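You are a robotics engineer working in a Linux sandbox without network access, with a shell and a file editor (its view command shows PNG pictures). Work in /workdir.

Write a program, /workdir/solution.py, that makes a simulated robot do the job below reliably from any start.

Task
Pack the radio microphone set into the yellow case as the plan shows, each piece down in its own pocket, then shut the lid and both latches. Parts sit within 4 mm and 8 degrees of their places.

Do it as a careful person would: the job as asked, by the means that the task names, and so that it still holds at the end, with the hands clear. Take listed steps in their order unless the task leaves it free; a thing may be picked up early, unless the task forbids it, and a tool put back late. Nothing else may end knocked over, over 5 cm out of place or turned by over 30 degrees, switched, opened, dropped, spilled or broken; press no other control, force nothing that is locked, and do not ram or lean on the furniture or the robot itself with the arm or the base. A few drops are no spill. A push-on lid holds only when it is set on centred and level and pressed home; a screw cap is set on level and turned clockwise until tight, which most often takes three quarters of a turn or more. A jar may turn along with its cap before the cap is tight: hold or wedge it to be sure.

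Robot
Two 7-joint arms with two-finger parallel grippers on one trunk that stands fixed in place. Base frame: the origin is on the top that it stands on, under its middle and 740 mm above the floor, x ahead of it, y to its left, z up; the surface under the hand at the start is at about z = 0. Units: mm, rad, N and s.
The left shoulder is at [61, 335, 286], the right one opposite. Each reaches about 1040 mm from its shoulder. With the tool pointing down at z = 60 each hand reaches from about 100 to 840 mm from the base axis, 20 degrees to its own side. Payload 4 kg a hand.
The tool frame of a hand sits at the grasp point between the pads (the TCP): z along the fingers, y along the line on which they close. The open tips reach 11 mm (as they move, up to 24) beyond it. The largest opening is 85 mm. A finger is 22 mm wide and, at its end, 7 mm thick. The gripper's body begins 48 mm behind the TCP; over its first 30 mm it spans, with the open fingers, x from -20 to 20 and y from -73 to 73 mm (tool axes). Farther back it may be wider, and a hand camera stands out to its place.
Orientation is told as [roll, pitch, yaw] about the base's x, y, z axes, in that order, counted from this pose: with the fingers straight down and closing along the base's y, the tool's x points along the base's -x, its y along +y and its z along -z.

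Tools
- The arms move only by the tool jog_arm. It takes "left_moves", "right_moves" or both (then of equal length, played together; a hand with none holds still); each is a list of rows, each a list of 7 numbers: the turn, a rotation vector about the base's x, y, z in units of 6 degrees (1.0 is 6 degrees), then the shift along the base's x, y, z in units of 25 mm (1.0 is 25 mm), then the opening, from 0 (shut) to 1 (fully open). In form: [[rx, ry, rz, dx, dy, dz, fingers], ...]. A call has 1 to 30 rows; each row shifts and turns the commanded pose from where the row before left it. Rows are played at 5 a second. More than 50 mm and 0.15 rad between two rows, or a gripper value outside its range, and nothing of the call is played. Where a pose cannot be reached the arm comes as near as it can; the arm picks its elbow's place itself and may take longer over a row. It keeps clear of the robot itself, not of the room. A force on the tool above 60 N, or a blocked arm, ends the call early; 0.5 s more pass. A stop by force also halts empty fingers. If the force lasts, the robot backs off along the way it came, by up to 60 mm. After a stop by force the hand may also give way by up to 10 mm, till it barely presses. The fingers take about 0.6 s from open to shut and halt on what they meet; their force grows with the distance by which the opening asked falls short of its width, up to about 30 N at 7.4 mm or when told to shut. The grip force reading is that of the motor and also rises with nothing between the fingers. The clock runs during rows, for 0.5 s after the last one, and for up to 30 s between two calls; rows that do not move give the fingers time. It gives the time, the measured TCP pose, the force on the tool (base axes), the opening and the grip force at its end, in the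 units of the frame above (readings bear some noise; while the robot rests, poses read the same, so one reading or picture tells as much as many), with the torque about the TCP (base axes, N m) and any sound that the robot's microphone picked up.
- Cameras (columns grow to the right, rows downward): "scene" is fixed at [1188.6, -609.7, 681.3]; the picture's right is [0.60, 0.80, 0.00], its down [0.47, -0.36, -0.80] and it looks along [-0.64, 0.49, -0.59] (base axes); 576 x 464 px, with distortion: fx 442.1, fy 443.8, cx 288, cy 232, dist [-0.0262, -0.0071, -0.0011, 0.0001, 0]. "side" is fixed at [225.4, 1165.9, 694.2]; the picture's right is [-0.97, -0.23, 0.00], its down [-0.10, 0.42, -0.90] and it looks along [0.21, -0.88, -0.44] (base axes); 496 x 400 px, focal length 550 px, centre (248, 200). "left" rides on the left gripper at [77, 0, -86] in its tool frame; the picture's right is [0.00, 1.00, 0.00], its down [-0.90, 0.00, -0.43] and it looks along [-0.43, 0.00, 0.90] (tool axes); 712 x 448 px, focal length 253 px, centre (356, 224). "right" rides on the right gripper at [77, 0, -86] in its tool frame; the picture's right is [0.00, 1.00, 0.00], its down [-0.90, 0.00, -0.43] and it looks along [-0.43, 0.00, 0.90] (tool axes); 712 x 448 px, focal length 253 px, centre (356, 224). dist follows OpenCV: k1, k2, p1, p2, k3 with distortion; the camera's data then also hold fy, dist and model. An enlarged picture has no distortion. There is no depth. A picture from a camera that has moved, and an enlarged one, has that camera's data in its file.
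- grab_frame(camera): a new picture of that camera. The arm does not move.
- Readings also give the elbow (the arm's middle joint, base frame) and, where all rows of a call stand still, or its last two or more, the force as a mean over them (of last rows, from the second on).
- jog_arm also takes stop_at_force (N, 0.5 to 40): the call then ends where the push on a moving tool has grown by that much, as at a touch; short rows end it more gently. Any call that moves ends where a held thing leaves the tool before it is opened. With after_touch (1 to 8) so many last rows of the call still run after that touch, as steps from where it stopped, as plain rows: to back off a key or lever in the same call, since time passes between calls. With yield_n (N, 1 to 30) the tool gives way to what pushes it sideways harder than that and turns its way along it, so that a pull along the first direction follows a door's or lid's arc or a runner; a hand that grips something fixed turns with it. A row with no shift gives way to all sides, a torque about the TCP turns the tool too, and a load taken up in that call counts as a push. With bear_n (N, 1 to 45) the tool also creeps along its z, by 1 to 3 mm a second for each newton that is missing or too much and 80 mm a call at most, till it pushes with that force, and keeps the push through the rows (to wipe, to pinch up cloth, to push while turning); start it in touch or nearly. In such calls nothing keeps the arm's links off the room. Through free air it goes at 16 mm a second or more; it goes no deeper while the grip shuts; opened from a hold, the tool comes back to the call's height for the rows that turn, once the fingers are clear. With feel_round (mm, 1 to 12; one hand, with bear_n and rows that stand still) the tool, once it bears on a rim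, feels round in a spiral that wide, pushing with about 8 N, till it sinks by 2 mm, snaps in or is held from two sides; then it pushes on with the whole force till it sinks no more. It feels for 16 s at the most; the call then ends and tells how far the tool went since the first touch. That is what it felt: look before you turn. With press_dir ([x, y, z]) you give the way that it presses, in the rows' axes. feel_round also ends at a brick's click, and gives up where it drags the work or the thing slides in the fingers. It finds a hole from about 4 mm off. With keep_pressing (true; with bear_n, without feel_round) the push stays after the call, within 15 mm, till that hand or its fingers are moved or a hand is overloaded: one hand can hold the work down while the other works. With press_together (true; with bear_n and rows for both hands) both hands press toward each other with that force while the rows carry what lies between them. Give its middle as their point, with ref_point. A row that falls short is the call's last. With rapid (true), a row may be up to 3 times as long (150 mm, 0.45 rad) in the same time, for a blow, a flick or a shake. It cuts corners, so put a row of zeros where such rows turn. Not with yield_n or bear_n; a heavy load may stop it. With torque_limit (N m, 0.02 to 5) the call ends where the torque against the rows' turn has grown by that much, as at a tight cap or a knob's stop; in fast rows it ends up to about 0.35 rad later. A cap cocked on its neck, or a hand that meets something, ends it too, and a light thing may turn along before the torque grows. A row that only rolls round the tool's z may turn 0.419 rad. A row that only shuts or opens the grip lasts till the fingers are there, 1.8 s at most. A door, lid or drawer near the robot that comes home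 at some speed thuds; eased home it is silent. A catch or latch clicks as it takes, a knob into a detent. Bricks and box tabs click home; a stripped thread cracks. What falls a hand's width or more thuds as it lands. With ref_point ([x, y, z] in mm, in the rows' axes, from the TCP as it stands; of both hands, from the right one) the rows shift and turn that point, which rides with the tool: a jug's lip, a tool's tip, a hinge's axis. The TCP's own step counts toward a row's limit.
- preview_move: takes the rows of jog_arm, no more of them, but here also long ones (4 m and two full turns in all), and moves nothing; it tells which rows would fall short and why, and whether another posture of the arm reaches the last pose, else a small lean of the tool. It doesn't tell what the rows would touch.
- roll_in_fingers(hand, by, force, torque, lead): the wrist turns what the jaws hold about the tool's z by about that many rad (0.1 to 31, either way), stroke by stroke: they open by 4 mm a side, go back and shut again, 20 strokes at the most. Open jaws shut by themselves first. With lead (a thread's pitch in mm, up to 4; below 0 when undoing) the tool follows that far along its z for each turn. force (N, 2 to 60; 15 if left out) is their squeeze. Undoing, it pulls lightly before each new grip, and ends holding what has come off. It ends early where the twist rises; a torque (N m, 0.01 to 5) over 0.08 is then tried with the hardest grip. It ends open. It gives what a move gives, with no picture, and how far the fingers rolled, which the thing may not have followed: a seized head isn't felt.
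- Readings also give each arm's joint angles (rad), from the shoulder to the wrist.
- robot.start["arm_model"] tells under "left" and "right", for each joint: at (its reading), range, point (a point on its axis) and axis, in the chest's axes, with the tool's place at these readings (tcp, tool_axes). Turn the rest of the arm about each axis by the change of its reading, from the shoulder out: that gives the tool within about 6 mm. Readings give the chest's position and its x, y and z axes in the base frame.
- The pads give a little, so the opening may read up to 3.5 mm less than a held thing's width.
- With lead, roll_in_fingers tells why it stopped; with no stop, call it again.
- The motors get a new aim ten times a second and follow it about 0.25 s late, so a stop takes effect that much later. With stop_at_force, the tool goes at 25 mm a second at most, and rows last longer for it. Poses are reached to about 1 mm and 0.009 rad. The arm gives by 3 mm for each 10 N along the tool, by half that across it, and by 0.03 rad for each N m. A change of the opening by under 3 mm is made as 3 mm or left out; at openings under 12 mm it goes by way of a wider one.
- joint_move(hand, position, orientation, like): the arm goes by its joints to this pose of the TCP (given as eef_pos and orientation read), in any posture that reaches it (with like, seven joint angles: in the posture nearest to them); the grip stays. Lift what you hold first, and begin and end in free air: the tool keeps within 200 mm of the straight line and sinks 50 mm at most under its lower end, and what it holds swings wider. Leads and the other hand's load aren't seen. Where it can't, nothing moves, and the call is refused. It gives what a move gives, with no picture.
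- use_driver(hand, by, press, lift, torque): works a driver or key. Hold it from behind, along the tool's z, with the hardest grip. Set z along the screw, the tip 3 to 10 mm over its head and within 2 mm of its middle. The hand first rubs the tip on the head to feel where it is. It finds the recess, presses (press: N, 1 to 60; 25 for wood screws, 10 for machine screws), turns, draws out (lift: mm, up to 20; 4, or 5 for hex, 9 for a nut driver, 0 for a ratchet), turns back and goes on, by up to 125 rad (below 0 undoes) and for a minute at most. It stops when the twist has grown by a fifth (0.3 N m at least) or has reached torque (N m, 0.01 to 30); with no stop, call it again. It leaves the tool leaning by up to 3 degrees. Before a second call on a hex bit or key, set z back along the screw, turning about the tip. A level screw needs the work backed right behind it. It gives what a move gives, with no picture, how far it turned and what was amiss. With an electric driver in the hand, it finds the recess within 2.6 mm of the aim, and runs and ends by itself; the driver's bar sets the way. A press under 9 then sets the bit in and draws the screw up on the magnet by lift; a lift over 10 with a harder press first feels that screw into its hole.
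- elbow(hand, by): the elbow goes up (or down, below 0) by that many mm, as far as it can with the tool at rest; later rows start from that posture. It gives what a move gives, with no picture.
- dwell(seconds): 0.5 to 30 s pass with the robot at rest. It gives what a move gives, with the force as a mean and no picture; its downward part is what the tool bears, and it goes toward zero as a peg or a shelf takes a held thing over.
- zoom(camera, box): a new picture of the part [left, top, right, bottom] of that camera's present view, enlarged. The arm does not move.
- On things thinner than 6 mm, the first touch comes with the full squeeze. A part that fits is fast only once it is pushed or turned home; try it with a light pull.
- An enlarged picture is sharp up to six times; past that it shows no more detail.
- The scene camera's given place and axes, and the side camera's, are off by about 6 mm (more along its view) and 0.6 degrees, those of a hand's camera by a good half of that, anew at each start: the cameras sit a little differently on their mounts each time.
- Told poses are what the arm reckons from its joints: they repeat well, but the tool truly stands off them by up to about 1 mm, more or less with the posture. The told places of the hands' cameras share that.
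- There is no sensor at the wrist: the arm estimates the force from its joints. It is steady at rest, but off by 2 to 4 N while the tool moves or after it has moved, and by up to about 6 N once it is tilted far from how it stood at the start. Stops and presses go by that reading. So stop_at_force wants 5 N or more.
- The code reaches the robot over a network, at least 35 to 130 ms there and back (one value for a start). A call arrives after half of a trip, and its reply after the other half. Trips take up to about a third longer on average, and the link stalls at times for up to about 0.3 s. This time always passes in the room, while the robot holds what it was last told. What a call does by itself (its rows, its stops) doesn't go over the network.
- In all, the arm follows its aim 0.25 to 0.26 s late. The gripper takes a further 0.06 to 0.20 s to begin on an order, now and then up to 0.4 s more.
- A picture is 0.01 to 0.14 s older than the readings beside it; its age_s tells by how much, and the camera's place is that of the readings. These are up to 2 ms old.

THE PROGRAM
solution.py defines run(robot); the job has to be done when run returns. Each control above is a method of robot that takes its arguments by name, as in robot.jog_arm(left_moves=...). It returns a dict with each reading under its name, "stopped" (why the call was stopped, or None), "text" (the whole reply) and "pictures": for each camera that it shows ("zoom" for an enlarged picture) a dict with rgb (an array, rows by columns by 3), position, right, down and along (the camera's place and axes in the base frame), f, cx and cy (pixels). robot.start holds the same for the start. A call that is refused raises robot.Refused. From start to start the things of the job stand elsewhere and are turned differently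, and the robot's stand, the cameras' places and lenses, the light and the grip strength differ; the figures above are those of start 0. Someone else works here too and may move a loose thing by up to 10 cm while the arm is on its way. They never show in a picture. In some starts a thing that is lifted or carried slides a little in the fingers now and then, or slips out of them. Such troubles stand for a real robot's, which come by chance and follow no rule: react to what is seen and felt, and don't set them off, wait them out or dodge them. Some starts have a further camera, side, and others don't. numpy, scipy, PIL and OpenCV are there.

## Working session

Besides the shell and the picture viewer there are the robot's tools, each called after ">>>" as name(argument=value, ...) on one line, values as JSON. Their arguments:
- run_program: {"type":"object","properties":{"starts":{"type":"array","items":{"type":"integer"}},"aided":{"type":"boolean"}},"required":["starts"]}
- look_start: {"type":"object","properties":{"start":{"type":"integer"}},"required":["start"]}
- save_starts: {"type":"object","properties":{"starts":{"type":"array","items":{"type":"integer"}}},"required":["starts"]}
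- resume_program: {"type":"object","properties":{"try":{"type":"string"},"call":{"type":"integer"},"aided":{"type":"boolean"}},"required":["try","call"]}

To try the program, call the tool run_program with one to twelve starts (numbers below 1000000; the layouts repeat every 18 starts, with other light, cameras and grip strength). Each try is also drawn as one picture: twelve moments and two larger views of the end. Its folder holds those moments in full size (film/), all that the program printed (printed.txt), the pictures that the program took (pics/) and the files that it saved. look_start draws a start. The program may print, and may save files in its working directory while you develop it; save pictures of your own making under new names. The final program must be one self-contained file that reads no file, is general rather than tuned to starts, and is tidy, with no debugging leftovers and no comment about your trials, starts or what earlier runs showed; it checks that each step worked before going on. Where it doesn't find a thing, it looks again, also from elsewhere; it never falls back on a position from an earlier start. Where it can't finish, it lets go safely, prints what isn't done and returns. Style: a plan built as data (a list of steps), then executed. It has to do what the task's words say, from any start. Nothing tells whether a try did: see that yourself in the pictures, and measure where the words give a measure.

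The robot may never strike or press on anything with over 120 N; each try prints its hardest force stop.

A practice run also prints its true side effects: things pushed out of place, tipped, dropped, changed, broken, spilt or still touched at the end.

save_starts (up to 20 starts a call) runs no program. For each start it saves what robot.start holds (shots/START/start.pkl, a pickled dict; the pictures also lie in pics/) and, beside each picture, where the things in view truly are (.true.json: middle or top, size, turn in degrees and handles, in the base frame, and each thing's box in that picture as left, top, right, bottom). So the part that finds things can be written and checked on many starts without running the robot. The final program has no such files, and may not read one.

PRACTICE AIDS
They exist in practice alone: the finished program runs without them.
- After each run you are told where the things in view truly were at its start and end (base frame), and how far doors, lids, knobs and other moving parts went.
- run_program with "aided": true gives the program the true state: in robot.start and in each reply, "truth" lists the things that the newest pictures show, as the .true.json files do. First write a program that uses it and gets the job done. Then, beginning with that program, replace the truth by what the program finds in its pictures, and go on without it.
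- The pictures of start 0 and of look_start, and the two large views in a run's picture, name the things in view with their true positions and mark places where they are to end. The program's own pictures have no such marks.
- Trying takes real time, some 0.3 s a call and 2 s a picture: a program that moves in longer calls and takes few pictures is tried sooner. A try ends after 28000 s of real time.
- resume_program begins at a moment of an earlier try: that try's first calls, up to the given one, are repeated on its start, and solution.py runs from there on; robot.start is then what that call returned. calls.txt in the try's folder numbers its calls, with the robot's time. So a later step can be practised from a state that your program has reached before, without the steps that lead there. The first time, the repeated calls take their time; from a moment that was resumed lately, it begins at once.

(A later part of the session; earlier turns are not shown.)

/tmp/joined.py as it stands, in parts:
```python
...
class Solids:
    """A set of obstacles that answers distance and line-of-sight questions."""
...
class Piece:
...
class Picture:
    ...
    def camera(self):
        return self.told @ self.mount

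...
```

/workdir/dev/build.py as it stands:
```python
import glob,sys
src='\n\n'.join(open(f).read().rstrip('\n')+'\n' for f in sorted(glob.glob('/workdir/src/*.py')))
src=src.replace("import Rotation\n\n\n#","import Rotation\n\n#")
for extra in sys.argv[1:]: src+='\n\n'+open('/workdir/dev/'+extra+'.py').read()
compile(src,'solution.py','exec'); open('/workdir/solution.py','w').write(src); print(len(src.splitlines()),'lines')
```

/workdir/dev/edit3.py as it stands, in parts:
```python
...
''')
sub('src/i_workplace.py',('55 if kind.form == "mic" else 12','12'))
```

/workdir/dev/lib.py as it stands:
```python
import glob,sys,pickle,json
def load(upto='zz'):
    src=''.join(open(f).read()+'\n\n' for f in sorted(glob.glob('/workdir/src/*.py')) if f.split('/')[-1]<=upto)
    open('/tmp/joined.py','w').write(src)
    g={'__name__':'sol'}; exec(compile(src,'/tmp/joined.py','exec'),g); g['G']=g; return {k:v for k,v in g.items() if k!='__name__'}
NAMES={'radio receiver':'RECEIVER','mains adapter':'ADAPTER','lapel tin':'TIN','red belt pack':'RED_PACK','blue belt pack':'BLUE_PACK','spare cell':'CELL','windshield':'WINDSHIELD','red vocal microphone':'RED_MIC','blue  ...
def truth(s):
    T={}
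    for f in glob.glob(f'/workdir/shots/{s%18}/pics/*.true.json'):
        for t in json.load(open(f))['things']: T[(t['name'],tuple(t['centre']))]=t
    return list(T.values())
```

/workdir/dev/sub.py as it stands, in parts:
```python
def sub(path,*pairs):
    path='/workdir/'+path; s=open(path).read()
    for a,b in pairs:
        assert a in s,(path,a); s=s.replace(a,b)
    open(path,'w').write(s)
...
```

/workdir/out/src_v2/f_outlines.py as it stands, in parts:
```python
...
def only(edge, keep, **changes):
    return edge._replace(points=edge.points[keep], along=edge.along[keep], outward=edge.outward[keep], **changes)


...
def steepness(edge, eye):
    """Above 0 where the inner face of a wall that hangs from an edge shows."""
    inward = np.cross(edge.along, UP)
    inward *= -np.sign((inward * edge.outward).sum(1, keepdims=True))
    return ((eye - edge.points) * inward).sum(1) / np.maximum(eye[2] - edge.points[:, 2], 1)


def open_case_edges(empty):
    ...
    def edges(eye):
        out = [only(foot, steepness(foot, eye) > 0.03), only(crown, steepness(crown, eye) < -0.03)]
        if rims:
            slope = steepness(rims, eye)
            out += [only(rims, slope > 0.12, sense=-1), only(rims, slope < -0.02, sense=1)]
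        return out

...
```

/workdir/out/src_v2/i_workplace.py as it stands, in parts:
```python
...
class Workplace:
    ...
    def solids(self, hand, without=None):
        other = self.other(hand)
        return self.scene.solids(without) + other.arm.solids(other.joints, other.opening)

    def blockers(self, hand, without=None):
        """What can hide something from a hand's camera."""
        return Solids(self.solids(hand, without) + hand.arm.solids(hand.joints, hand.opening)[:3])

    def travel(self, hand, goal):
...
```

```bash
cd /workdir/dev; python - <<'E'
from sub import *
sub('src/f_outlines.py',('''        out = [only(foot, steepness(foot, eye) > 0.03), only(crown, steepness(crown, eye) < -0.03)]
''','''        out = [only(foot, steepness(foot, eye) > -0.045), only(crown, steepness(crown, eye) < -0.05)]
'''))
sub('src/i_workplace.py',('''        """What can hide something from a hand's camera."""
        return Solids(self.solids(hand, without) + hand.arm.solids(hand.joints, hand.opening)[:3])
''','''        """What can hide something from a hand's camera; its load has a margin, lest its outline pass for an edge behind it."""
        load = Piece(hand.load.kind, hand.tool @ hand.held).solids() if hand.load else []
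        return Solids(self.solids(hand, without or hand.load) + hand.arm.solids(hand.joints, hand.opening)[:3]
                      + [solid._replace(half=solid.half + 3) for solid in load])
'''))
E
cd ..; grep -n "blockers(" src/*.py | cut -c1-140; for r in runs/00[7-9]_* runs/01[0-7]_*; do echo $r $(cat $r/log.txt $r/printed.txt 2>/dev/null | grep -i "microphone" | grep -i "sits\|seat" | grep -o "tilt [0-9]*" | tr '\n' ' '); done; grep -h "sits .*microphone" runs/029*/log.txt | grep -o "tilt [0-9]*" | sort | uniq -c; grep -ln -i "roll" dev/ex*.py dev/[a-z][0-9]*.py | tr '\n' ' '
```

```text
src/i_workplace.py:31:    def blockers(self, hand, without=None):
src/i_workplace.py:132:                              self.blockers(hand), reaches=np.geomspace(reach, 1, 4))
src/i_workplace.py:144:        case.frame = search([picture], open_case_edges(self.empty_pockets()), frames, 15, 3, self.blockers(hand))[0][
src/i_workplace.py:223:                blockers = self.blockers(hand)
src/i_workplace.py:237:        found = match(picture, kind, guess.origin, 12, self.blockers(hand))
src/i_workplace.py:341:        blockers = self.blockers(hand, piece)
src/i_workplace.py:354:            shown = judge(picture, piece_edges(piece.kind), piece.frame, self.blockers(hand, piece)).shown
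src/j_packing.py:152:        found = settle([picture], piece.kind, place, self.blockers(hand, piece), (1.5, 1.5, 3, 0.03, 0.03, 0.03))
runs/007_start0
runs/008_start0
runs/009_start0
runs/010_start0
runs/010_start12
runs/011_start4 tilt 15 tilt 11
runs/012_start4
runs/013_start4
runs/014_start4 tilt 13 tilt 15
runs/015_start4
runs/016_start4 tilt 12 tilt 75
runs/017_start1 tilt 15 tilt 15 tilt 15 tilt 15
runs/017_start2 tilt 15 tilt 15 tilt 15 tilt 15
     16 tilt 15
```

```bash
cd /workdir; ls; ls src out; wc -l src/*.py solution.py; diff -r src out/src_v2
```

```text
dev
out
pics
runs
shots
solution.py
src
start0
out:
a.png
cal4.pkl
f0.txt
f1.txt
held.pkl
m.png
m0.png
m1.png
m2.png
q6.pkl
scene0.png
scene1.png
shut.pkl
side.png
sits.pkl
solution_v1.py
solution_v2.py
src_before_refactor
src_v1
src_v2
summ.txt
tin.pkl
v4.npy

src:
0_head.py
a_geometry.py
b_things.py
c_arm.py
d_grasps.py
e_pictures.py
f_outlines.py
g_finding.py
h_hand.py
i_workplace.py
j_packing.py
k_closing.py
l_job.py
z_plan.py
     9 src/0_head.py
   183 src/a_geometry.py
   169 src/b_things.py
   206 src/c_arm.py
   181 src/d_grasps.py
   246 src/e_pictures.py
   176 src/f_outlines.py
   200 src/g_finding.py
   174 src/h_hand.py
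   362 src/i_workplace.py
   221 src/j_packing.py
   168 src/k_closing.py
   121 src/l_job.py
    39 src/z_plan.py
  2565 solution.py
  5020 total
diff -r src/f_outlines.py out/src_v2/f_outlines.py
120c120
<         out = [only(foot, steepness(foot, eye) > -0.045), only(crown, steepness(crown, eye) < -0.05)]
---
>         out = [only(foot, steepness(foot, eye) > 0.03), only(crown, steepness(crown, eye) < -0.03)]
diff -r src/i_workplace.py out/src_v2/i_workplace.py
32,35c32,33
<         """What can hide something from a hand's camera; its load has a margin, lest its outline pass for an edge behind it."""
<         load = Piece(hand.load.kind, hand.tool @ hand.held).solids() if hand.load else []
<         return Solids(self.solids(hand, without or hand.load) + hand.arm.solids(hand.joints, hand.opening)[:3]
<                       + [solid._replace(half=solid.half + 3) for solid in load])
---
>         """What can hide something from a hand's camera."""
>         return Solids(self.solids(hand, without) + hand.arm.solids(hand.joints, hand.opening)[:3])
```

```bash
cd /workdir; python dev/build.py; wc -l solution.py; cd dev; timeout 550 python fake.py "[4]" 2>&1 | tail -25
```

```text
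2480 lines
2480 solution.py
4 True hone:r-25 hone:l-2 ield:l-12 ield:r0 pter:r12  tin:l0 iver:r0 cell:r0 cell:r0 pack:r0 pack:r0 LID0 hold r[-70.  40.] hold r[70. 40.] 641s cpu 13
```

```bash
cd /workdir; sed -n 1,420p solution.py
```

```text
"""Packs the radio microphone set into the yellow case, then shuts the lid and both latches."""

import itertools
from collections import Counter, namedtuple

import cv2
import numpy as np
from PIL import Image, ImageDraw, ImageFont
from scipy.spatial.transform import Rotation

# ---------------------------------------------------------------- geometry

DOWN = np.diag([-1.0, 1.0, -1.0])       # the tool's axes at orientation [0, 0, 0]
UP = np.array([0.0, 0.0, 1.0])
FULL_OPENING, WIDEST_GRIP = 85.0, 70.0


def turn(roll=0.0, pitch=0.0, yaw=0.0):
    return Rotation.from_euler("xyz", [roll, pitch, yaw]).as_matrix()


def spin(vector):
    return Rotation.from_rotvec(vector).as_matrix()


def wrap(angle):
    return (angle + np.pi) % (2 * np.pi) - np.pi


def unit(vector):
    return vector / np.maximum(np.linalg.norm(vector, axis=-1, keepdims=True), 1e-9)


class Frame:
    """A rigid placement; calling it maps local points to the outer frame."""

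    def __init__(self, origin=(0, 0, 0), axes=None):
        self.origin = np.array(origin, float)
        self.axes = np.eye(3) if axes is None else np.array(axes, float)

    @staticmethod
    def flat(x, y, yaw, z=0.0):
        return Frame((x, y, z), turn(yaw=yaw))

    @staticmethod
    def of_tool(pose):
        return Frame(pose[:3], turn(*pose[3:]) @ DOWN)

    def __call__(self, points):
        return np.asarray(points, float) @ self.axes.T + self.origin

    def __matmul__(self, inner):
        return Frame(self(inner.origin), self.axes @ inner.axes)

    def inverse(self):
        return Frame(-self.origin @ self.axes, self.axes.T)

    def local(self, points):
        return (np.asarray(points, float) - self.origin) @ self.axes

    def shifted(self, shift):
        return Frame(self.origin + shift, self.axes)

    @property
    def yaw(self):
        return np.arctan2(self.axes[1, 0], self.axes[0, 0])

    def tool_pose(self, near_yaw=0.0):
        """[x, y, z, roll, pitch, yaw] of a tool in this frame."""
        roll, pitch, yaw = Rotation.from_matrix(self.axes @ DOWN).as_euler("xyz")
        return np.r_[self.origin, roll, pitch, near_yaw + wrap(yaw - near_yaw)]


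def shifted(pose, shift):
    return np.r_[pose[:3] + shift, pose[3:]]


def tool_axes(poses):
    return Rotation.from_euler("xyz", poses[:, 3:]).as_matrix() @ DOWN


def between(poses, stride=20.0, swing=0.1):
    """Closely spaced poses along straight legs through the given ones."""
    out = [np.array(poses[:1], float)]
    for a, b in zip(poses, poses[1:]):
        count = max(np.linalg.norm(b[:3] - a[:3]) / stride, np.abs(b[3:] - a[3:]).sum() / swing, 1)
        out.append(np.linspace(a, b, int(np.ceil(count)) + 1)[1:])
    return np.concatenate(out)


def oblong(x, y, z, length, width):
    return np.array([(x + sx * length / 2, y + sy * width / 2, z) for sx, sy in ((-1, -1), (1, -1), (1, 1), (-1, 1))])


def circle(x, y, z, radius, count=40):
    angles = np.arange(count) * 2 * np.pi / count
    return np.c_[x + radius * np.cos(angles), y + radius * np.sin(angles), np.full(count, z)]


Solid = namedtuple("Solid", "name frame half round")


def block(name, frame, low, high, round=False):
    """A box, or an upright cylinder, between two corners in a frame."""
    low, high = np.array(low, float), np.array(high, float)
    return Solid(name, frame @ Frame((low + high) / 2), (high - low) / 2, round)


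def rod(name, a, b, radius):
    """A cylinder between two points."""
    a, b = np.array(a, float), np.array(b, float)
    along = unit(b - a)
    across = unit(np.cross(along, np.eye(3)[np.argmin(np.abs(along))]))
    frame = Frame((a + b) / 2, np.c_[across, np.cross(along, across), along])
    return Solid(name, frame, np.array([radius, radius, np.linalg.norm(b - a) / 2]), True)


class Solids:
    """A set of obstacles that answers distance and line-of-sight questions."""

    def __init__(self, solids):
        self.solids = list(solids)
        self.centre = np.array([s.frame.origin for s in self.solids], np.float32).reshape(-1, 3)
        self.axes = np.array([s.frame.axes for s in self.solids], np.float32).reshape(-1, 3, 3)
        self.half = np.array([s.half for s in self.solids], np.float32).reshape(-1, 3)
        self.extent = np.einsum("mij,mj->mi", np.abs(self.axes), self.half)

    def clearance(self, centres, radii, far=40.0):
        """The least gap to each set of spheres (sets, spheres, 3), up to `far`."""
        points = centres.reshape(-1, 3).astype(np.float32)
        radii = np.broadcast_to(radii, centres.shape[:2]).ravel().astype(np.float32)
        x, y, z = np.ascontiguousarray(points.T)
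        reach = radii + np.float32(far)
        gaps = np.full(len(points), far, np.float32)
        for solid, centre, axes, half, extent in zip(self.solids, self.centre, self.axes, self.half, self.extent):
            near = np.flatnonzero((np.abs(z - centre[2]) - extent[2] < reach) & (np.abs(x - centre[0]) - extent[0] < reach)
                                  & (np.abs(y - centre[1]) - extent[1] < reach))
            if len(near):
                local = np.abs((points[near] - centre) @ axes)
                if solid.round:
                    local[:, :2] = np.hypot(local[:, :1], local[:, 1:2]) * np.float32([1, 0])
                over = local - half
                gap = np.linalg.norm(np.maximum(over, 0), axis=1) + np.minimum(over.max(1), 0)
                gaps[near] = np.minimum(gaps[near], gap - radii[near])
        return gaps.reshape(centres.shape[:2]).min(1)

    def hide(self, eye, points, spare=1.5):
        """Which points are out of sight from the eye."""
        start = np.einsum("mi,mij->mj", eye - self.centre, self.axes)
        way = np.einsum("ni,mij->nmj", points - eye, self.axes) + 1e-9
        one, two = (-self.half - start) / way, (self.half - start) / way
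        enter, leave = np.minimum(one, two).max(2), np.maximum(one, two).min(2)
        limit = 1 - spare / np.linalg.norm(points - eye, axis=1)
        return ((enter < leave) & (leave > 0) & (enter < limit[:, None])).any(1)


def tip_reach(opening):
    """How far the finger tips reach beyond the TCP at an opening."""
    return np.sqrt(57.5 ** 2 - (opening / 2 - 5.7) ** 2) - 33.0


def chain(a, b, radius, count):
    return np.c_[np.linspace(a, b, count), np.full(count, radius)]


def hand_spheres(opening):
    """Spheres (x, y, z, radius) in the tool frame that fill the gripper, its camera and the wrist."""
    half, tip = opening / 2, tip_reach(opening)
    crank = np.radians(33.3) - np.arcsin((half - 5.7) / 57.5)
    knuckle = np.array([0, 30.6 + 31.7 * np.cos(crank), -83.5 + 31.7 * np.sin(crank)])
    heel = np.array([0, half + 25.5, tip - 51])
    quarter = np.concatenate([
        chain((7.7, half + 3.5, tip - 3.3), (7.7, half + 3.5, tip - 35), 3.7, 8),
        chain((4, half + 7, tip - 21), (5, half + 8, tip - 33), 5.5, 3),
        chain((11, half + 9, tip - 43), heel + (11, 0, 2), 7.5, 3),
        chain(heel + (11, 3, -6), knuckle + (11, 0, 0), 8, 4),
        chain((13, half + 6, tip - 52), (13, 13, -77), 7, 4),
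        chain((5, 45, -82), (5, 28, -84), 12, 2),
    ])
    fingers = np.concatenate([quarter * (sx, sy, 1, 1) for sx in (1, -1) for sy in (1, -1)])
    tips = np.array([(0, side * (half + 3.5), tip - 3.5, 3.7) for side in (1, -1)])
    body = np.concatenate([
        chain((0, -17, -82), (0, 17, -82), 22, 3),
        chain((14, -16, -57), (14, 16, -57), 6, 5),
        chain((0, 0, -110), (0, 0, -130), 40, 2),
        chain((0, 0, -160), (0, 0, -310), 43, 7),
        chain((-40, 0, -94), (-40, 0, -112), 17, 2),
        chain((82, 0, -97), (82, 0, -97), 20, 1),
        chain((62, 0, -110), (45, 0, -120), 11, 2),
        chain((66, -34, -150), (66, 34, -150), 17, 5),
        chain((42, -32, -150), (42, 32, -150), 17, 2),
    ])
    return np.concatenate([fingers, tips, body])


# ---------------------------------------------------------------- the set, the case, the plan and the stand
# Case frame: origin on the table under the case's middle, x along the hinge, -y toward the latches.
# Piece frame: origin in the piece's middle, z up and x along its print (a microphone's head at +x).

FOAM_TOP, POCKET_FLOOR, CHANNEL_FLOOR, RIM = 46.0, 26.0, 39.0, 62.0
LID_OPEN, LATCH_OPEN = np.radians(100), np.radians(70)
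LID_DEPTH = 48.0
LATCHES = {"left": -100.0, "right": 100.0}     # where they sit along the front
SHEET_LEAN = np.radians(60.5)
MIC_RADIUS = 15.0
MIC_ROLLS = np.radians([15, -15])     # its twelve-sided body lies still in the channel only when rolled onto a flat

Kind = namedtuple("Kind", "name form size tint bevel label text")
RECEIVER = Kind("receiver", "box", (140, 42, 64), "pale", 3.0, (60, 16), "RECEIVER")
ADAPTER = Kind("mains adapter", "box", (70, 36, 56), "pale", 3.0, None, "12 V")
RED_PACK = Kind("red belt pack", "box", (58, 22, 66), "red", 2.6, (46.4, 13.6), "PACK 1")
BLUE_PACK = Kind("blue belt pack", "box", (58, 22, 66), "blue", 2.6, (46.4, 13.6), "PACK 2")
CELL = Kind("spare cell", "box", (36, 20, 58), "green", 2.4, (28.8, 12.4), "3.7 V")
TIN = Kind("lapel tin", "round", (42, 42, 52), "gold", 0.0, (28.5, 14), "LAPEL")
WINDSHIELD = Kind("windshield", "round", (42, 42, 60), "orange", 0.0, None, None)
RED_MIC = Kind("red microphone", "mic", (202, 48, 42), "red", 0.0, None, None)
BLUE_MIC = Kind("blue microphone", "mic", (202, 48, 42), "blue", 0.0, None, None)
THE_SET = [RED_MIC, BLUE_MIC, RED_PACK, BLUE_PACK, CELL, CELL, WINDSHIELD, WINDSHIELD, RECEIVER, ADAPTER, TIN]

Pocket = namedtuple("Pocket", "name kinds x y yaw")
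POCKETS = [
    Pocket("rear microphone pocket", (RED_MIC, BLUE_MIC), -41.1, -30.2, np.pi),
    Pocket("front microphone pocket", (BLUE_MIC, RED_MIC), 41.1, -84.2, 0.0),
    Pocket("right windshield pocket", (WINDSHIELD,), 118.2, -30.2, 0.0),
    Pocket("left windshield pocket", (WINDSHIELD,), -118.2, -84.2, 0.0),
    Pocket("adapter pocket", (ADAPTER,), 46.1, 76.0, 0.0),
    Pocket("tin pocket", (TIN,), 120.3, 76.0, 0.0),
    Pocket("receiver pocket", (RECEIVER,), -75.2, 76.0, 0.0),
    Pocket("outer cell pocket", (CELL,), 108.3, 22.0, 0.0),
    Pocket("inner cell pocket", (CELL,), 42.1, 22.0, 0.0),
    Pocket("outer belt pack pocket", (RED_PACK, BLUE_PACK), -112.2, 22.0, 0.0),
    Pocket("inner belt pack pocket", (BLUE_PACK, RED_PACK), -34.1, 22.0, 0.0),
]


def seat(pocket):
    """Where a piece sits in its pocket, in the case frame."""
    kind = pocket.kinds[0]
    height = CHANNEL_FLOOR + MIC_RADIUS - 0.5 if kind.form == "mic" else POCKET_FLOOR + kind.size[2] / 2
    return Frame.flat(pocket.x, pocket.y, pocket.yaw, height)


def is_seated(frame, place):
    """Whether a piece that is seen at a frame lies at its place; lower than that it cannot be."""
    return np.linalg.norm(np.maximum(frame.origin - place.origin, (-np.inf, -np.inf, 0))) < 4


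def rests(kind):
    """Each way in which a piece can rest on the table: its frame there, and the quarter turns that stand it up."""
    length, width, height = kind.size
    if kind.form == "mic":
        return [(Frame((0, 0, 19), turn(pitch=-0.039)), 0)]
    ways = [(height, 0, 0, 0), (length, 0, 90, 1), (length, 0, -90, 1), (height, 180, 0, 2)]
    ways += [(width, roll, 0, 1 if length <= WIDEST_GRIP else 2) for roll in (90, -90) if kind.form == "box"]
    return [(Frame((0, 0, tall / 2), turn(*np.radians([roll, pitch]))), turns) for tall, roll, pitch, turns in ways]


class Piece:
    def __init__(self, kind, frame):
        self.kind, self.frame = kind, frame
        self.pocket = self.seat = None
        self.touches = 0    # how often the fingers met something on their way to it; each asks for more room

    @property
    def turns(self):
        """The quarter turns that stand it up; 3 if it lies on other things."""
        lean, height = np.arccos(np.clip(self.frame.axes[2, 2], -1, 1)), self.frame.origin[2]
        return next((turns for frame, turns in rests(self.kind)
                     if abs(np.arccos(frame.axes[2, 2]) - lean) < 0.1 and abs(frame.origin[2] - height) < 4), 3)

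    def solids(self):
        name, half = self.kind.name, np.array(self.kind.size) / 2
        if self.kind.form == "mic":
            return [rod(name, *self.frame([(x0, 0, 0), (x1, 0, 0)]), radius)
                    for x0, x1, radius in ((-101, 49, MIC_RADIUS), (49, 61, 24), (61, 101, 20))]
        return [block(name, self.frame, -half, half, self.kind.form == "round")]

    def skin(self):
        """Small spheres spread over the piece, in its own frame."""
        spheres = []
        for solid in Piece(self.kind, Frame()).solids():
            grid = np.array(list(itertools.product(*(np.linspace(-1, 1, int(half // 12) + 2) for half in solid.half))))
            if solid.round:
                grid[:, :2] /= np.maximum(np.linalg.norm(grid[:, :2], axis=1, keepdims=True), 1)
            spheres.append(np.c_[solid.frame(grid * (solid.half - 3)), np.full(len(grid), 3.0)])
        return np.concatenate(spheres)

    def gap(self, other):
        return Solids(other.solids()).clearance(self.frame(self.skin()[:, :3])[None], 3.0)[0]


def lid_frame(angle):
    return Frame((0, 125, RIM), turn(roll=-angle))


def latch_frame(x, angle):
    return Frame((x, -131, 22), turn(roll=angle))


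class Case:
    def __init__(self, frame):
        self.frame = frame
        self.lid = LID_OPEN
        self.latches = dict.fromkeys(LATCHES.values(), LATCH_OPEN)
        self.clicked = set()    # the latches that were heard to take

    def holds(self, points):
        """Which points lie over the tray."""
        return (np.abs(self.frame.local(points)[..., :2]) < (165, 125)).all(-1)

    def solids(self):
        base, lid = self.frame, self.frame @ lid_frame(self.lid)
        out = [block("foam", base, (-165, -125, 0), (165, 125, FOAM_TOP - 2)),
               block("lid", lid, (-168, -253, 33), (168, 0, LID_DEPTH + 4)),
               block("lid", lid, (-125, -257, 0), (125, -250, 16)),
               block("tab", lid, (-35, -278, 22), (35, -250, 30))]
        for x0, y0, x1, y1 in ((-165, -125, 165, -118), (-165, 118, 165, 125), (-165, -125, -158, 125), (158, -125, 165, 125)):
            out.append(block("wall", base, (x0, y0, 0), (x1, y1, RIM)))
            out.append(block("lid", lid, (x0, y0 - 125, 0), (x1, y1 - 125, LID_DEPTH)))
        for x, angle in self.latches.items():
            out.append(block("latch", base @ latch_frame(x, angle), (-18, -25, 0), (18, 3, 60)))
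            out.append(block("ribs", base, (x - 28, -137, 0), (x + 28, -125, RIM)))
        return out


def sheet_frame(board):
    """The plan's sheet: origin in the middle of its lower edge, y up its face."""
    return board @ Frame((0, -96.5, 0), turn(roll=SHEET_LEAN))


def on_sheet(points):
    """Where the plan draws points of the case, in the board's frame."""
    return sheet_frame(Frame())(np.asarray(points, float) * (1.09, 0.92, 0) + (0, 150, 0))


def board_solids(board):
    return [block("plan", sheet_frame(board), (-213, 0, -12), (213, 303, 3)),
            block("plan", board, (-213, -20, 0), (213, 100, 130)),
            block("plan", board, (-213, 30, 0), (213, 70, 240))]


TABLE = block("table", Frame(), (-2000, -2000, -100), (2000, 2000, 0))
MAST = [rod("mast", (-10, 0, 0), (-10, 0, 120), 50),
        block("mast", Frame(), (-112, -27, 98), (82, 27, 122)),
        rod("mast", (0, 0, 120), (-170, 0, 900), 24)]


class Scene:
    """What is known of the things on the table."""

    def __init__(self):
        self.case = self.board = None
        self.pieces = []

    def solids(self, without=None):
        out = [TABLE, *MAST]
        out += self.case.solids() if self.case else []
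        out += board_solids(self.board) if self.board else []
        for piece in self.pieces:
            if piece.pocket:
                piece.frame = self.case.frame @ piece.seat
            if piece is not without:
                out += piece.solids()
        return out


# ---------------------------------------------------------------- arms and routes

WRIST = 310.0                                                       # from the TCP back to the wrist
JOINT_SPARE = np.array([0.15, 0.1, 0.15, 0.05, 0.15, 0.06, 0.12])   # kept from the ends of the joints' ranges
ELBOW_BEND = 0.3                                                    # the least bend of a stretched arm
LINK_RADIUS = 47.0
ROUTE_GAP, LINK_GAP = 22.0, 10.0

Route = namedtuple("Route", "poses joints")


class Arm:
    """An arm's kinematics, and how its controller follows a path of the tool."""

    def __init__(self, side, start):
        model = start["arm_model"][side]
        chest = Frame(start["chest position"], np.transpose(start["chest axes"]))
        self.at = np.array(model["at"])
        self.points = chest(model["point"])
        self.hinges = unit(np.array(model["axis"]) @ chest.axes.T)
        self.tool = chest @ Frame(model["tcp"], np.transpose(model["tool_axes"]))
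        self.low, self.high = np.transpose(model["range"]) + np.outer([1, -1], JOINT_SPARE)
        self.low[3] = ELBOW_BEND
        self.skew = np.cross(np.eye(3), self.hinges[:, None])
        self.square = self.skew @ self.skew
        self.shoulder = np.r_[self.points[0, :2], self.points[1, 2]]
        self.upper, self.fore = np.linalg.norm(np.diff(self.points[1::2], axis=0), axis=1)
        self.base = rod("arm base", self.shoulder * (1, 1, 0), self.shoulder + 50 * UP, 48)
        self.swing = np.sign(self.hinges[0, 2])                      # the first joint's sense about z
        self.twist = -np.sign(self.hinges[6] @ self.tool.axes[:, 2])  # the last joint's, with the fingers down

    def forward(self, joints):
        """The joints' points and axes, the TCP and the tool's axes."""
        change = (joints - self.at)[:, None, None]
        turns = np.eye(3) + np.sin(change) * self.skew + (1 - np.cos(change)) * self.square
        total = np.empty((8, 3, 3))
        total[0] = np.eye(3)
        for i in range(7):
            np.dot(total[i], turns[i], out=total[i + 1])
        links = np.diff(np.r_[np.zeros((1, 3)), self.points, self.tool.origin[None]], axis=0)
        points = np.cumsum(np.einsum("nij,nj->ni", total, links), axis=0)
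        return points[:7], np.einsum("nij,nj->ni", total[:7], self.hinges), points[7], total[7] @ self.tool.axes

    def correction(self, joints, origin, axes):
        """The least change of the joints toward a tool frame, the error before it, and the free motions."""
        points, hinges, tcp, now = self.forward(joints)
        off = axes @ now.T
        error = np.r_[(origin - tcp) / 300, (off - off.T)[[2, 0, 1], [1, 2, 0]] / 2]
        lever = (tcp - points) / 300
        sweep = hinges[:, [1, 2, 0]] * lever[:, [2, 0, 1]] - hinges[:, [2, 0, 1]] * lever[:, [1, 2, 0]]
        jacobian = np.r_[sweep.T, hinges.T]
        inverse = np.linalg.solve(jacobian @ jacobian.T + 3e-4 * np.eye(6), jacobian).T
        return inverse @ error, np.linalg.norm(error), np.eye(7) - inverse @ jacobian
```

```bash
cd /workdir; sed -n 420,860p solution.py
```

```text
    def follow(self, joints, poses):
        """The joint angles along closely spaced poses, or None where the arm cannot keep to them."""
        low, high = np.minimum(self.low, joints - 0.02), np.maximum(self.high, joints + 0.02)
        track = []
        for origin, axes in zip(poses[:, :3], tool_axes(poses)):
            change, error, _ = self.correction(joints, origin, axes)
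            joints = joints + change
            if error > 0.2 or np.abs(change).max() > 0.35 or (joints < low).any() or (joints > high).any():
                return None
            track.append(joints)
        return np.array(track)

    def bearing(self, pose):
        return np.arctan2(*(self.wrist(pose) - self.shoulder)[1::-1])

    def wrist(self, pose):
        return pose[:3] - WRIST * Frame.of_tool(pose).axes[:, 2]

    def elbow_up(self, poses):
        """Elbows and wrists at poses with the elbow on top, the arm's stretch, and whether the joints allow it."""
        fingers = tool_axes(poses)[:, :, 2]
        wrists = poses[:, :3] - WRIST * fingers
        stretch = np.linalg.norm(wrists - self.shoulder, axis=1)
        along = unit(wrists - self.shoulder)
        foot = (self.upper ** 2 - self.fore ** 2 + stretch ** 2) / (2 * stretch)
        rise = np.sqrt(np.maximum(self.upper ** 2 - foot ** 2, 0))
        elbows = self.shoulder + foot[:, None] * along + rise[:, None] * unit(UP - along[:, 2:] * along)
        bend = np.arccos(np.clip((unit(elbows - self.shoulder) * unit(wrists - elbows)).sum(1), -1, 1))
        nod = np.arccos(np.clip((unit(wrists - elbows) * fingers).sum(1), -1, 1))
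        return elbows, wrists, stretch, (bend > self.low[3] + 0.03) & (bend < self.high[3] - 0.03) & (nod < self.high[5] - 0.02)

    def posture(self, pose):
        """The joint angles with the elbow on top for a pose, or None."""
        bearing, frame = self.bearing(pose), Frame.of_tool(pose)
        for last in (0.0, 2.1, -2.1):
            joints = np.array([self.swing * bearing, 0.5, 0, 1.4, 0, 1.2, last])
            if np.trace(self.forward(joints)[3].T @ frame.axes) < 0.5:
                continue
            for step in range(40):
                change, error, free = self.correction(joints, frame.origin, frame.axes)
                if step < 32:
                    change = change + free @ (0.4 * np.array([self.swing * bearing - joints[0], 0, -joints[2], 0, 0, 0, 0]))
                joints = joints + change * min(1, 0.4 / max(np.abs(change).max(), 1e-9))
            joints[::2] = wrap(joints[::2])
            if error < 0.01 and (joints > self.low).all() and (joints < self.high).all():
                return joints
        return None

    def solids(self, joints, opening):
        """The whole arm as an obstacle."""
        points, _, tcp, axes = self.forward(joints)
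        tool = Frame(tcp, axes)
        corners = [points[1], points[3], points[5], tool((0, 0, -100))]
        links = [rod("arm", a - 30 * unit(b - a), b + 30 * unit(b - a), 50) for a, b in zip(corners, corners[1:])]
        return [self.base, *links,
                block("arm", tool, (-20, -opening / 2 - 14, -45), (20, opening / 2 + 14, tip_reach(opening))),
                block("arm", tool, (-22, -76, -100), (22, 76, -20)),
                block("arm", tool, (0, -52, -170), (103, 52, -76))]


class Space:
    """The room that one arm has to move in."""

    def __init__(self, arm, solids):
        self.arm = arm
        self.for_links = Solids(solids)
        self.for_hand = Solids([*solids, arm.base])

    def gaps(self, poses, spheres):
        """The clearance of spheres that ride on the tool, at each pose."""
        centres = np.einsum("nij,kj->nki", tool_axes(poses), spheres[:, :3]) + poses[:, None, :3]
        return self.for_hand.clearance(centres, spheres[:, 3])

    def link_gaps(self, elbows, wrists):
        share = np.linspace(0, 1, 13)[:, None]
        upper = self.arm.shoulder + share[3:] * (elbows - self.arm.shoulder)[:, None]
        fore = elbows[:, None] + share[1:] * (wrists - elbows)[:, None]
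        return self.for_links.clearance(np.concatenate([upper, fore], axis=1), LINK_RADIUS)

    def arm_gaps(self, poses):
        """The links' clearance at poses with the elbow on top (below 0 where out of reach), and the stretch."""
        elbows, wrists, stretch, allowed = self.arm.elbow_up(poses)
        return np.where(allowed, self.link_gaps(elbows, wrists), -1.0), stretch

    def trace(self, joints, poses):
        """The joint angles after straight legs through poses, or None if the arm jams or its links hit something."""
        track = self.arm.follow(joints, between(poses))
        if track is None:
            return None
        points = np.array([self.arm.forward(q)[0] for q in np.r_[track[:-1:2], track[-1:]]])
        gaps = self.link_gaps(points[:, 3], points[:, 5])
        return track[-1] if gaps.min() >= min(LINK_GAP, gaps[0] - 1) else None

    def free(self, poses, spheres):
        """Whether the hand keeps well clear on the way; near the ends it may be as close as it is there."""
        way = between(poses)
        gaps = self.arm_gaps(way)[0]
        if gaps.min() < min(LINK_GAP, gaps[0] - 1):
            return False
        gaps = self.gaps(way, spheres)
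        run = np.r_[0, np.cumsum(np.linalg.norm(np.diff(way[:, :3], axis=0), axis=1))]
        need = np.minimum(ROUTE_GAP, np.minimum(gaps[0] - 2 + 0.08 * run, gaps[-1] - 2 + 0.08 * (run[-1] - run)))
        return gaps[-1] > 0 and (gaps >= need).all()

    def windings(self, joints, start, goal):
        """The goal with each yaw that the wrist can turn to from here."""
        swing = self.arm.bearing(goal) - self.arm.bearing(start)
        turns = sorted(wrap(goal[5] - start[5]) + 2 * np.pi * np.arange(-1, 2), key=abs)
        return [np.r_[goal[:5], start[5] + by] for by in turns
                if abs(joints[6] + self.arm.twist * (by - swing)) < np.pi + 0.4]

    def ways(self, start, goal, loaded, count):
        """Lists of corner poses from start to goal: plain ones first, then detours, short and low ones first."""
        def raised(pose, height, along_tool=False):
            way = unit(self.arm.wrist(pose) - pose[:3]) if along_tool else UP
            return shifted(pose, way * max(height - pose[2], 0) / way[2])

        def effort(poses):
            poses = np.array(poses)
            return np.linalg.norm(np.diff(poses[:, :3], axis=0), axis=1).sum() + loaded * 2 * poses[:, 2].max()

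        top = max(start[2], goal[2])
        found = [[start, raised(start, h), raised(goal, h), goal] for h in (top, top + 50, 250, 390) if h >= top]
        dice = np.random.default_rng(0)
        for _ in range(count):
            height = dice.uniform(min(start[2], goal[2], 200), 420)
            a, b = (raised(pose, height * dice.choice([1, 1, 0.7, 0]), dice.random() < 0.5) for pose in (start, goal))
            shares = np.sort(dice.uniform(0.1, 0.9, dice.integers(1, 3)))
            aside = dice.normal(0, 130, 2)
            vias = []
            for share, turned in zip(shares, np.sort(np.clip(shares + dice.normal(0, 0.4, len(shares)), 0, 1))):
                via = np.r_[a[:2] + share * (b[:2] - a[:2]) + aside + dice.normal(0, 70, 2), height, a[3:] + turned * (b[3:] - a[3:])]
                if not loaded:
                    via[3:5] *= dice.integers(2)
                vias.append(via)
            found.append([start, a, *vias, b, goal])
        return [[start, goal]] + sorted(found, key=effort)

    def route(self, joints, start, goal, spheres, loaded=False, detours=150, approved=lambda poses: True):
        """A clear way that the arm can follow, or None."""
        goals = self.windings(joints, start, goal)
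        patience = 10
        for options in zip(*(self.ways(start, end, loaded, detours) for end in goals)):
            for poses in options:
                if self.free(poses, spheres):
                    arrival = self.trace(joints, poses)
                    if arrival is not None and approved(poses[1:]):
                        return Route(poses[1:], arrival)
                    patience -= 1
                    if not patience:
                        return None
        return None


# ---------------------------------------------------------------- choosing how to take and place a piece

HOVER = 75.0            # how far above its grasp the hand looks at a piece, and how far it lifts it
CARRY_BOTTOM = 104.0    # the height of a carried piece's underside over the case
LET_GO = 8.0            # how much wider than the piece the fingers open where they set it down
TILTS = np.radians([0, 12, -12, 24, -24, 35, -35, 45, -45])

Grasp = namedtuple("Grasp", "frame width twist cost")   # the closing fingers turn the piece by twist
Target = namedtuple("Target", "frame floor cost")       # the finger tips have to stay above floor
Transfer = namedtuple("Transfer", "hand piece grasp target opening rise")


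def grasp_at(centre, heading, tilt, width, below):
    """The tool frame whose pads straddle a point and reach that far below it."""
    axes = turn(pitch=tilt, yaw=heading) @ DOWN
    beyond = (below - 11 * abs(np.sin(tilt))) / np.cos(tilt)
    return Frame(centre - axes[:, 2] * (tip_reach(width) - beyond), axes)


def fallen_grasps(piece):
    """The ways to take a piece however it lies, in its own frame."""
    kind, up = piece.kind, piece.frame.axes[2]
    size = np.array([2 * MIC_RADIUS - 1] * 3 if kind.form == "mic" else kind.size, float)
    if kind.form == "box":
        sides = [(across, width) for across, width in zip(np.eye(3), size) if width <= WIDEST_GRIP]
    else:
        axis = np.eye(3)[0 if kind.form == "mic" else 2]
        level = unit(np.cross(axis, up + 1e-6))
        sides = [(spin(angle * axis) @ level, size[1]) for angle in np.radians(range(0, 180, 30))]
        sides = [side for side in sides if abs(side[0] @ up) < 0.3] + [(axis, size[2])] * (kind.form == "round")
    found = []
    for (side, width), sign, tilt, short in itertools.product(sides, (1, -1), TILTS, (-6, 2, 10)):
        if abs(side @ up) < 0.72:
            across = sign * side
            along = spin(tilt * across) @ unit(across * (up @ across) - up)
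            axes = np.c_[np.cross(across, along), across, along]
            depth = max(short, np.abs(along) @ size / 2 - 42 + short)
            for aside in (0, 12, -12) if piece.turns > 2 else (0,):
                tip = (15.0 * (kind.form == "mic"), 0, 0) + axes @ (aside, 0, -depth)
                cost = (tilt / 0.6) ** 2 + 3 * abs(side @ up) + short / 3 + abs(aside) / 6 + 2 + 5 * (kind is WINDSHIELD and width > size[1])
                found.append(Grasp(Frame(tip - along * tip_reach(width), axes), width, 0.0, cost))
    return found


def grasps(piece, awkward):
    """The ways to take a piece from above, in its own frame; awkward ones turn it on the table first."""
    if piece.turns:
        return fallen_grasps(piece)
    kind = piece.kind
    length, width, height = kind.size
    twists, rolls = (0,), (0,)
    if kind.form == "mic":
        centre, below, rolls = (15, 0, 0), 6, MIC_ROLLS
        sides = [(heading, 2 * MIC_RADIUS - 1, 0) for heading in (0, 180)]
    elif kind.form == "round":
        centre, below = (0, 0, height / 2 - (23 if kind is WINDSHIELD else 12)), 11
        sides = [(heading, width, 0) for heading in range(0, 360, 30)]
    else:
        centre, below, sides = (0, 0, height / 2 - 13), 13, [(0, width, 0), (180, width, 0)]
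        sides += [(90, length, 2.5), (270, length, 2.5)] if length <= WIDEST_GRIP else []
        twists = (20, -20, 35, -35) if awkward else (0,)
    found = []
    for (heading, span, cost), tilt, twist, roll in itertools.product(sides, TILTS, twists, rolls):
        if not (twist and span > width):
            frame = grasp_at(np.array(centre, float), np.radians(heading), tilt, span, below + 3 * abs(tilt) * (kind.form != "mic"))
            found.append(Grasp(Frame(axes=turn(roll)) @ frame, span, np.radians(twist), cost + (tilt / 0.3) ** 2 + abs(twist) / 8))
    return found


def seats(case, pocket, either_way):
    """The ways a piece fits its pocket: with its print reading as on the plan, or either way."""
    kind, place = pocket.kinds[0], case @ seat(pocket)
    if kind.form == "mic":
        return [Target(place @ Frame(axes=turn(roll)), FOAM_TOP + 1, 0.0) for roll in MIC_ROLLS]
    return [Target(place @ Frame.flat(0, 0, np.radians(angle)), FOAM_TOP + 1, 9.0 * bool(angle and kind.text))
            for angle in range(0, 360, 180 if kind.form == "box" else 90) if either_way or not (angle and kind.text)]


def taking(piece, grasp):
    """The tool's pose at which it takes a piece."""
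    return (piece.frame @ Frame.flat(0, 0, grasp.twist) @ grasp.frame).tool_pose()


def putting(target, tool, width):
    """The tool's pose at which it lets a piece go; tool is its frame in the piece's."""
    frame = target.frame @ tool
    tips = frame(oblong(0, 0, tip_reach(width), 22, width + 14))
    return shifted(frame.tool_pose(), UP * max(0, target.floor - tips[:, 2].min()))


def over(pose, kind, target):
    """The pose above a place at which a carried piece clears everything in the case."""
    return shifted(pose, UP * (CARRY_BOTTOM - target.frame.origin[2] + np.abs(target.frame.axes[2]) @ kind.size / 2))


def crowding(gap, least):
    return np.where(gap < least, np.inf, 12 / (np.abs(gap) + 1))


def stroke_costs(space, strokes, opening, least):
    """What straight strokes (from, to) cost in closeness and reach; infinite where there is no room."""
    share = np.array([0, 0.12, 0.3, 0.55, 1])[:, None]
    poses = np.concatenate([a + share * (b - a) for a, b in strokes])
    hand = space.gaps(poses, hand_spheres(opening)).reshape(len(strokes), -1).min(1)
    links, stretch = (part.reshape(len(strokes), -1) for part in space.arm_gaps(poses))
    strain = np.maximum(stretch.max(1) - 680, 0) / 20 + np.maximum(300 - stretch.min(1), 0) / 20
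    return crowding(hand, least) + 4 * crowding(links.min(1), LINK_GAP + 2) + strain


def placings(space, kind, tool, width, targets, least=1.5):
    """(cost, target, pose) for each target at which a hand has room to set a piece down; tool is its frame in the piece's."""
    def upright(target):
        _, across, along = (target.frame.axes @ tool.axes)[2]
        return abs(across) < 0.35 and along < -0.6

    targets = list(filter(upright, targets))
    if not targets:
        return []
    puts = [putting(target, tool, width) for target in targets]
    costs = stroke_costs(space, [(put, over(put, kind, target)) for put, target in zip(puts, targets)], width + LET_GO, least)
    falls = [put[2] - target.frame(tool.origin)[2] for put, target in zip(puts, targets)]
    return [(cost + target.cost + fall, target, put) for cost, target, put, fall in zip(costs, targets, puts, falls) if cost < np.inf and fall < 4]


def transfers(hand, solids, piece, targets, awkward=False):
    """(cost, transfer) for each way in which the hand has room to take the piece and to set it down."""
    arm, space = hand.arm, Space(hand.arm, solids)
    own, skin = Solids(piece.solids()), piece.skin()
    found = []
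    for grasp in grasps(piece, awkward):
        take = taking(piece, grasp)
        if not space.arm.elbow_up(take[None])[3][0]:
            continue
        turned = (piece.frame @ Frame.flat(0, 0, grasp.twist))(skin[:, :3])
        rises = [UP] + ([unit(arm.wrist(take) - take[:3]) / np.cos(take[4])] if abs(take[4]) > 0.1 else [])
        takes = []
        for rise, spare in itertools.product(rises, (28, 15)):
            span = (grasp.width + 22 * abs(np.sin(grasp.twist))) / np.cos(grasp.twist)
            opening = min(span + spare, FULL_OPENING)
            spheres = hand_spheres(opening)
            touch = own.clearance(Frame.of_tool(take)(spheres[:, :3]) + np.outer([0, 12, 25], rise)[:, None], spheres[:, 3])
            lifted = space.for_hand.clearance(turned + np.outer([12, 30, 50, HOVER], rise)[:, None], skin[:, 3])
            if touch.min() > 1 and (lifted.min() > 4 or rise is UP and not grasp.twist):
                cost = stroke_costs(space, [(take, shifted(take, HOVER * rise))], opening, 3 + 2.5 * piece.touches)[0]
                takes.append((cost + 20 / spare + (rise is not UP), opening, rise))
        takes = sorted((option for option in takes if option[0] < np.inf), key=lambda option: option[0])
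        if not takes:
            continue
        for cost, target, put in placings(space, piece.kind, grasp.frame, grasp.width, targets):
            cost += grasp.cost + np.linalg.norm(take[:3] - arm.shoulder) / 250 + np.linalg.norm(take[:3] - put[:3]) / 100
            found.append((cost + takes[0][0], Transfer(hand, piece, grasp, target, *takes[0][1:])))
    return found


def load_spheres(piece, held, opening):
    """The hand with a piece in it; held is the piece's frame in the tool's."""
    skin = piece.skin()
    return np.r_[hand_spheres(opening), np.c_[held(skin[:, :3]), skin[:, 3]]]


def rehearse(transfer, solids):
    """The poses that lead to the piece and those that follow, if the arm can go through them all from where it is."""
    hand, piece, grasp = transfer[:3]
    before, after = Space(hand.arm, solids + piece.solids()), Space(hand.arm, solids)
    lift = HOVER * transfer.rise
    way_in = before.route(hand.joints, hand.aim, shifted(taking(piece, grasp), lift), hand_spheres(transfer.opening))
    if way_in is None:
        return None
    hover = way_in.poses[-1]
    fetch = [hover, shifted(hover, -lift), hover]
    joints = after.trace(way_in.joints, fetch)
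    if joints is None:
        return None
    put = putting(transfer.target, grasp.frame, grasp.width)
    carry = after.route(joints, hover, over(put, piece.kind, transfer.target),
                        load_spheres(piece, grasp.frame.inverse(), grasp.width), loaded=True)
    if carry is None:
        return None
    above = carry.poses[-1]
    leave = [above, np.r_[put[:3], above[3:]], above]
    return None if after.trace(carry.joints, leave) is None else (way_in.poses, fetch[1:] + carry.poses + leave[1:])


# ---------------------------------------------------------------- pictures and edge fitting

HUES = {"red": (1, 13), "orange": (27, 9), "gold": (42, 12), "yellow": (57, 15), "green": (130, 32), "blue": (219, 20)}
STRONG_EDGE = {"light": 0.22, "tint": 0.3}      # the step across an edge that counts in full


class Picture:
    """A picture with its camera; a hand's picture also knows where the fingers hide the view."""

    def __init__(self, shot, mount=None, tool=None, opening=None):
        self.rgb = shot["rgb"]
        self.told = Frame(shot["position"], np.c_[shot["right"], shot["down"], shot["along"]])
        self.mount, self.tool, self.opening = mount or Frame(), tool, opening
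        self.focal = np.float32([shot["f"], shot.get("fy") or shot["f"]])
        self.centre = np.float32([shot["cx"] - 0.5, shot["cy"] - 0.5])
        self.distortion = shot.get("dist")
        self.size = np.array(self.rgb.shape[1::-1])
        self.cache = {}

    @property
    def camera(self):
        return self.told @ self.mount

    def pixels(self, seen):
        """Pixel positions of points in the camera's frame."""
        flat = np.clip(seen[..., :2] / np.maximum(seen[..., 2:], 1e-3), -20, 20)
        if self.distortion is not None:
            square = np.minimum((flat ** 2).sum(-1, keepdims=True), 2)
            flat = flat * (1 + self.distortion[0] * square + self.distortion[1] * square ** 2)
        return flat * self.focal + self.centre

    def project(self, points):
        return self.pixels(self.camera.local(points))

    def on_level(self, pixels, height):
        """Where the rays through pixels meet a level plane."""
        camera = self.camera
        rays = np.c_[(np.atleast_2d(pixels) - self.centre) / self.focal, np.ones(len(np.atleast_2d(pixels)))] @ camera.axes.T
        return camera.origin + rays * (height - camera.origin[2]) / np.minimum(rays[:, 2:], -1e-3)

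    def scale(self, point):
        """Pixels for each millimetre at a point."""
        return self.focal[0] / max(self.camera.local(point)[2], 20)

    def open_view(self):
        """1 where the picture shows the room, 0 at its border and where the hand is in the way."""
        if "open" not in self.cache:
            mask = np.zeros(self.rgb.shape[:2], np.uint8)
            mask[2:-2, 2:-2] = 1
            if self.tool is not None:
                spheres = hand_spheres(self.opening)
                seen = self.camera.local(self.tool(spheres[:, :3]))
                ring = np.array([(np.cos(a), np.sin(a), 0) for a in np.arange(10) * np.pi / 5])
                for centre, radius in zip(seen, spheres[:, 3] + 2.2):
                    if centre[2] > radius + 5:
                        edge = centre + radius * ring @ rod("", (0, 0, 0), centre, 1).frame.axes.T
                        cv2.fillConvexPoly(mask, np.round(self.pixels(edge)).astype(np.int32), 0)
            self.cache["open"] = mask.astype(np.float32)
        return self.cache["open"]

    def colours(self):
        """The picture from 0 to 1, with the cast of the light taken out."""
        if "colours" not in self.cache:
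            rgb = cv2.GaussianBlur(self.rgb.astype(np.float32) / 255, (0, 0), 0.7)
            some = rgb[::4, ::4].reshape(-1, 3)
            some = some[(some.max(1) > 0.18) & (some.max(1) < 0.97)]
            cast = np.ones(3, np.float32)
            for greyness in (0.6, 0.78):
                grey = some[(some / cast).min(1) > greyness * (some / cast).max(1)]
                if len(grey) > 300:
                    cast = np.median(grey / grey.mean(1, keepdims=True), axis=0)
            self.cache["colours"] = rgb / cast
        return self.cache["colours"]

    def channel(self, name):
        """The log of the brightness ("light"), or how strongly each pixel has one of HUES (0 to 1)."""
        if name not in self.cache:
            rgb = self.colours()
            if name == "light":
                self.cache[name] = np.log(rgb.mean(2) + 0.05)
            else:
                if "hsv" not in self.cache:
                    self.cache["hsv"] = cv2.split(cv2.cvtColor(rgb, cv2.COLOR_RGB2HSV))
                hue, saturation, value = self.cache["hsv"]
                middle, spread = HUES[name]
                vivid = np.clip((saturation * value / (value + 0.04) - 0.12) / 0.45, 0, 1)
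                self.cache[name] = vivid * np.exp(-0.5 * (((hue - middle + 180) % 360 - 180) / spread) ** 4)
        return self.cache[name]

    def slopes(self, name, blur):
        """A channel's gradient, scaled so that a strong edge gives 1 at any blur."""
        key = (name, round(blur, 1))
        if key not in self.cache:
            smooth = cv2.GaussianBlur(self.channel(name), (0, 0), blur)
            gain = np.float32(2.5 * np.hypot(blur, 1.1) / STRONG_EDGE.get(name, STRONG_EDGE["tint"]))
            self.cache[key] = np.dstack(np.gradient(smooth)[::-1]) * gain
        return self.cache[key]


def sample(image, pixels):
    """An image's values at pixel positions of any shape; 0 outside."""
    flat = pixels.reshape(-1, 2).astype(np.float32)
    padded = np.resize(flat, (len(flat) // 256 + 1, 256, 2))
```

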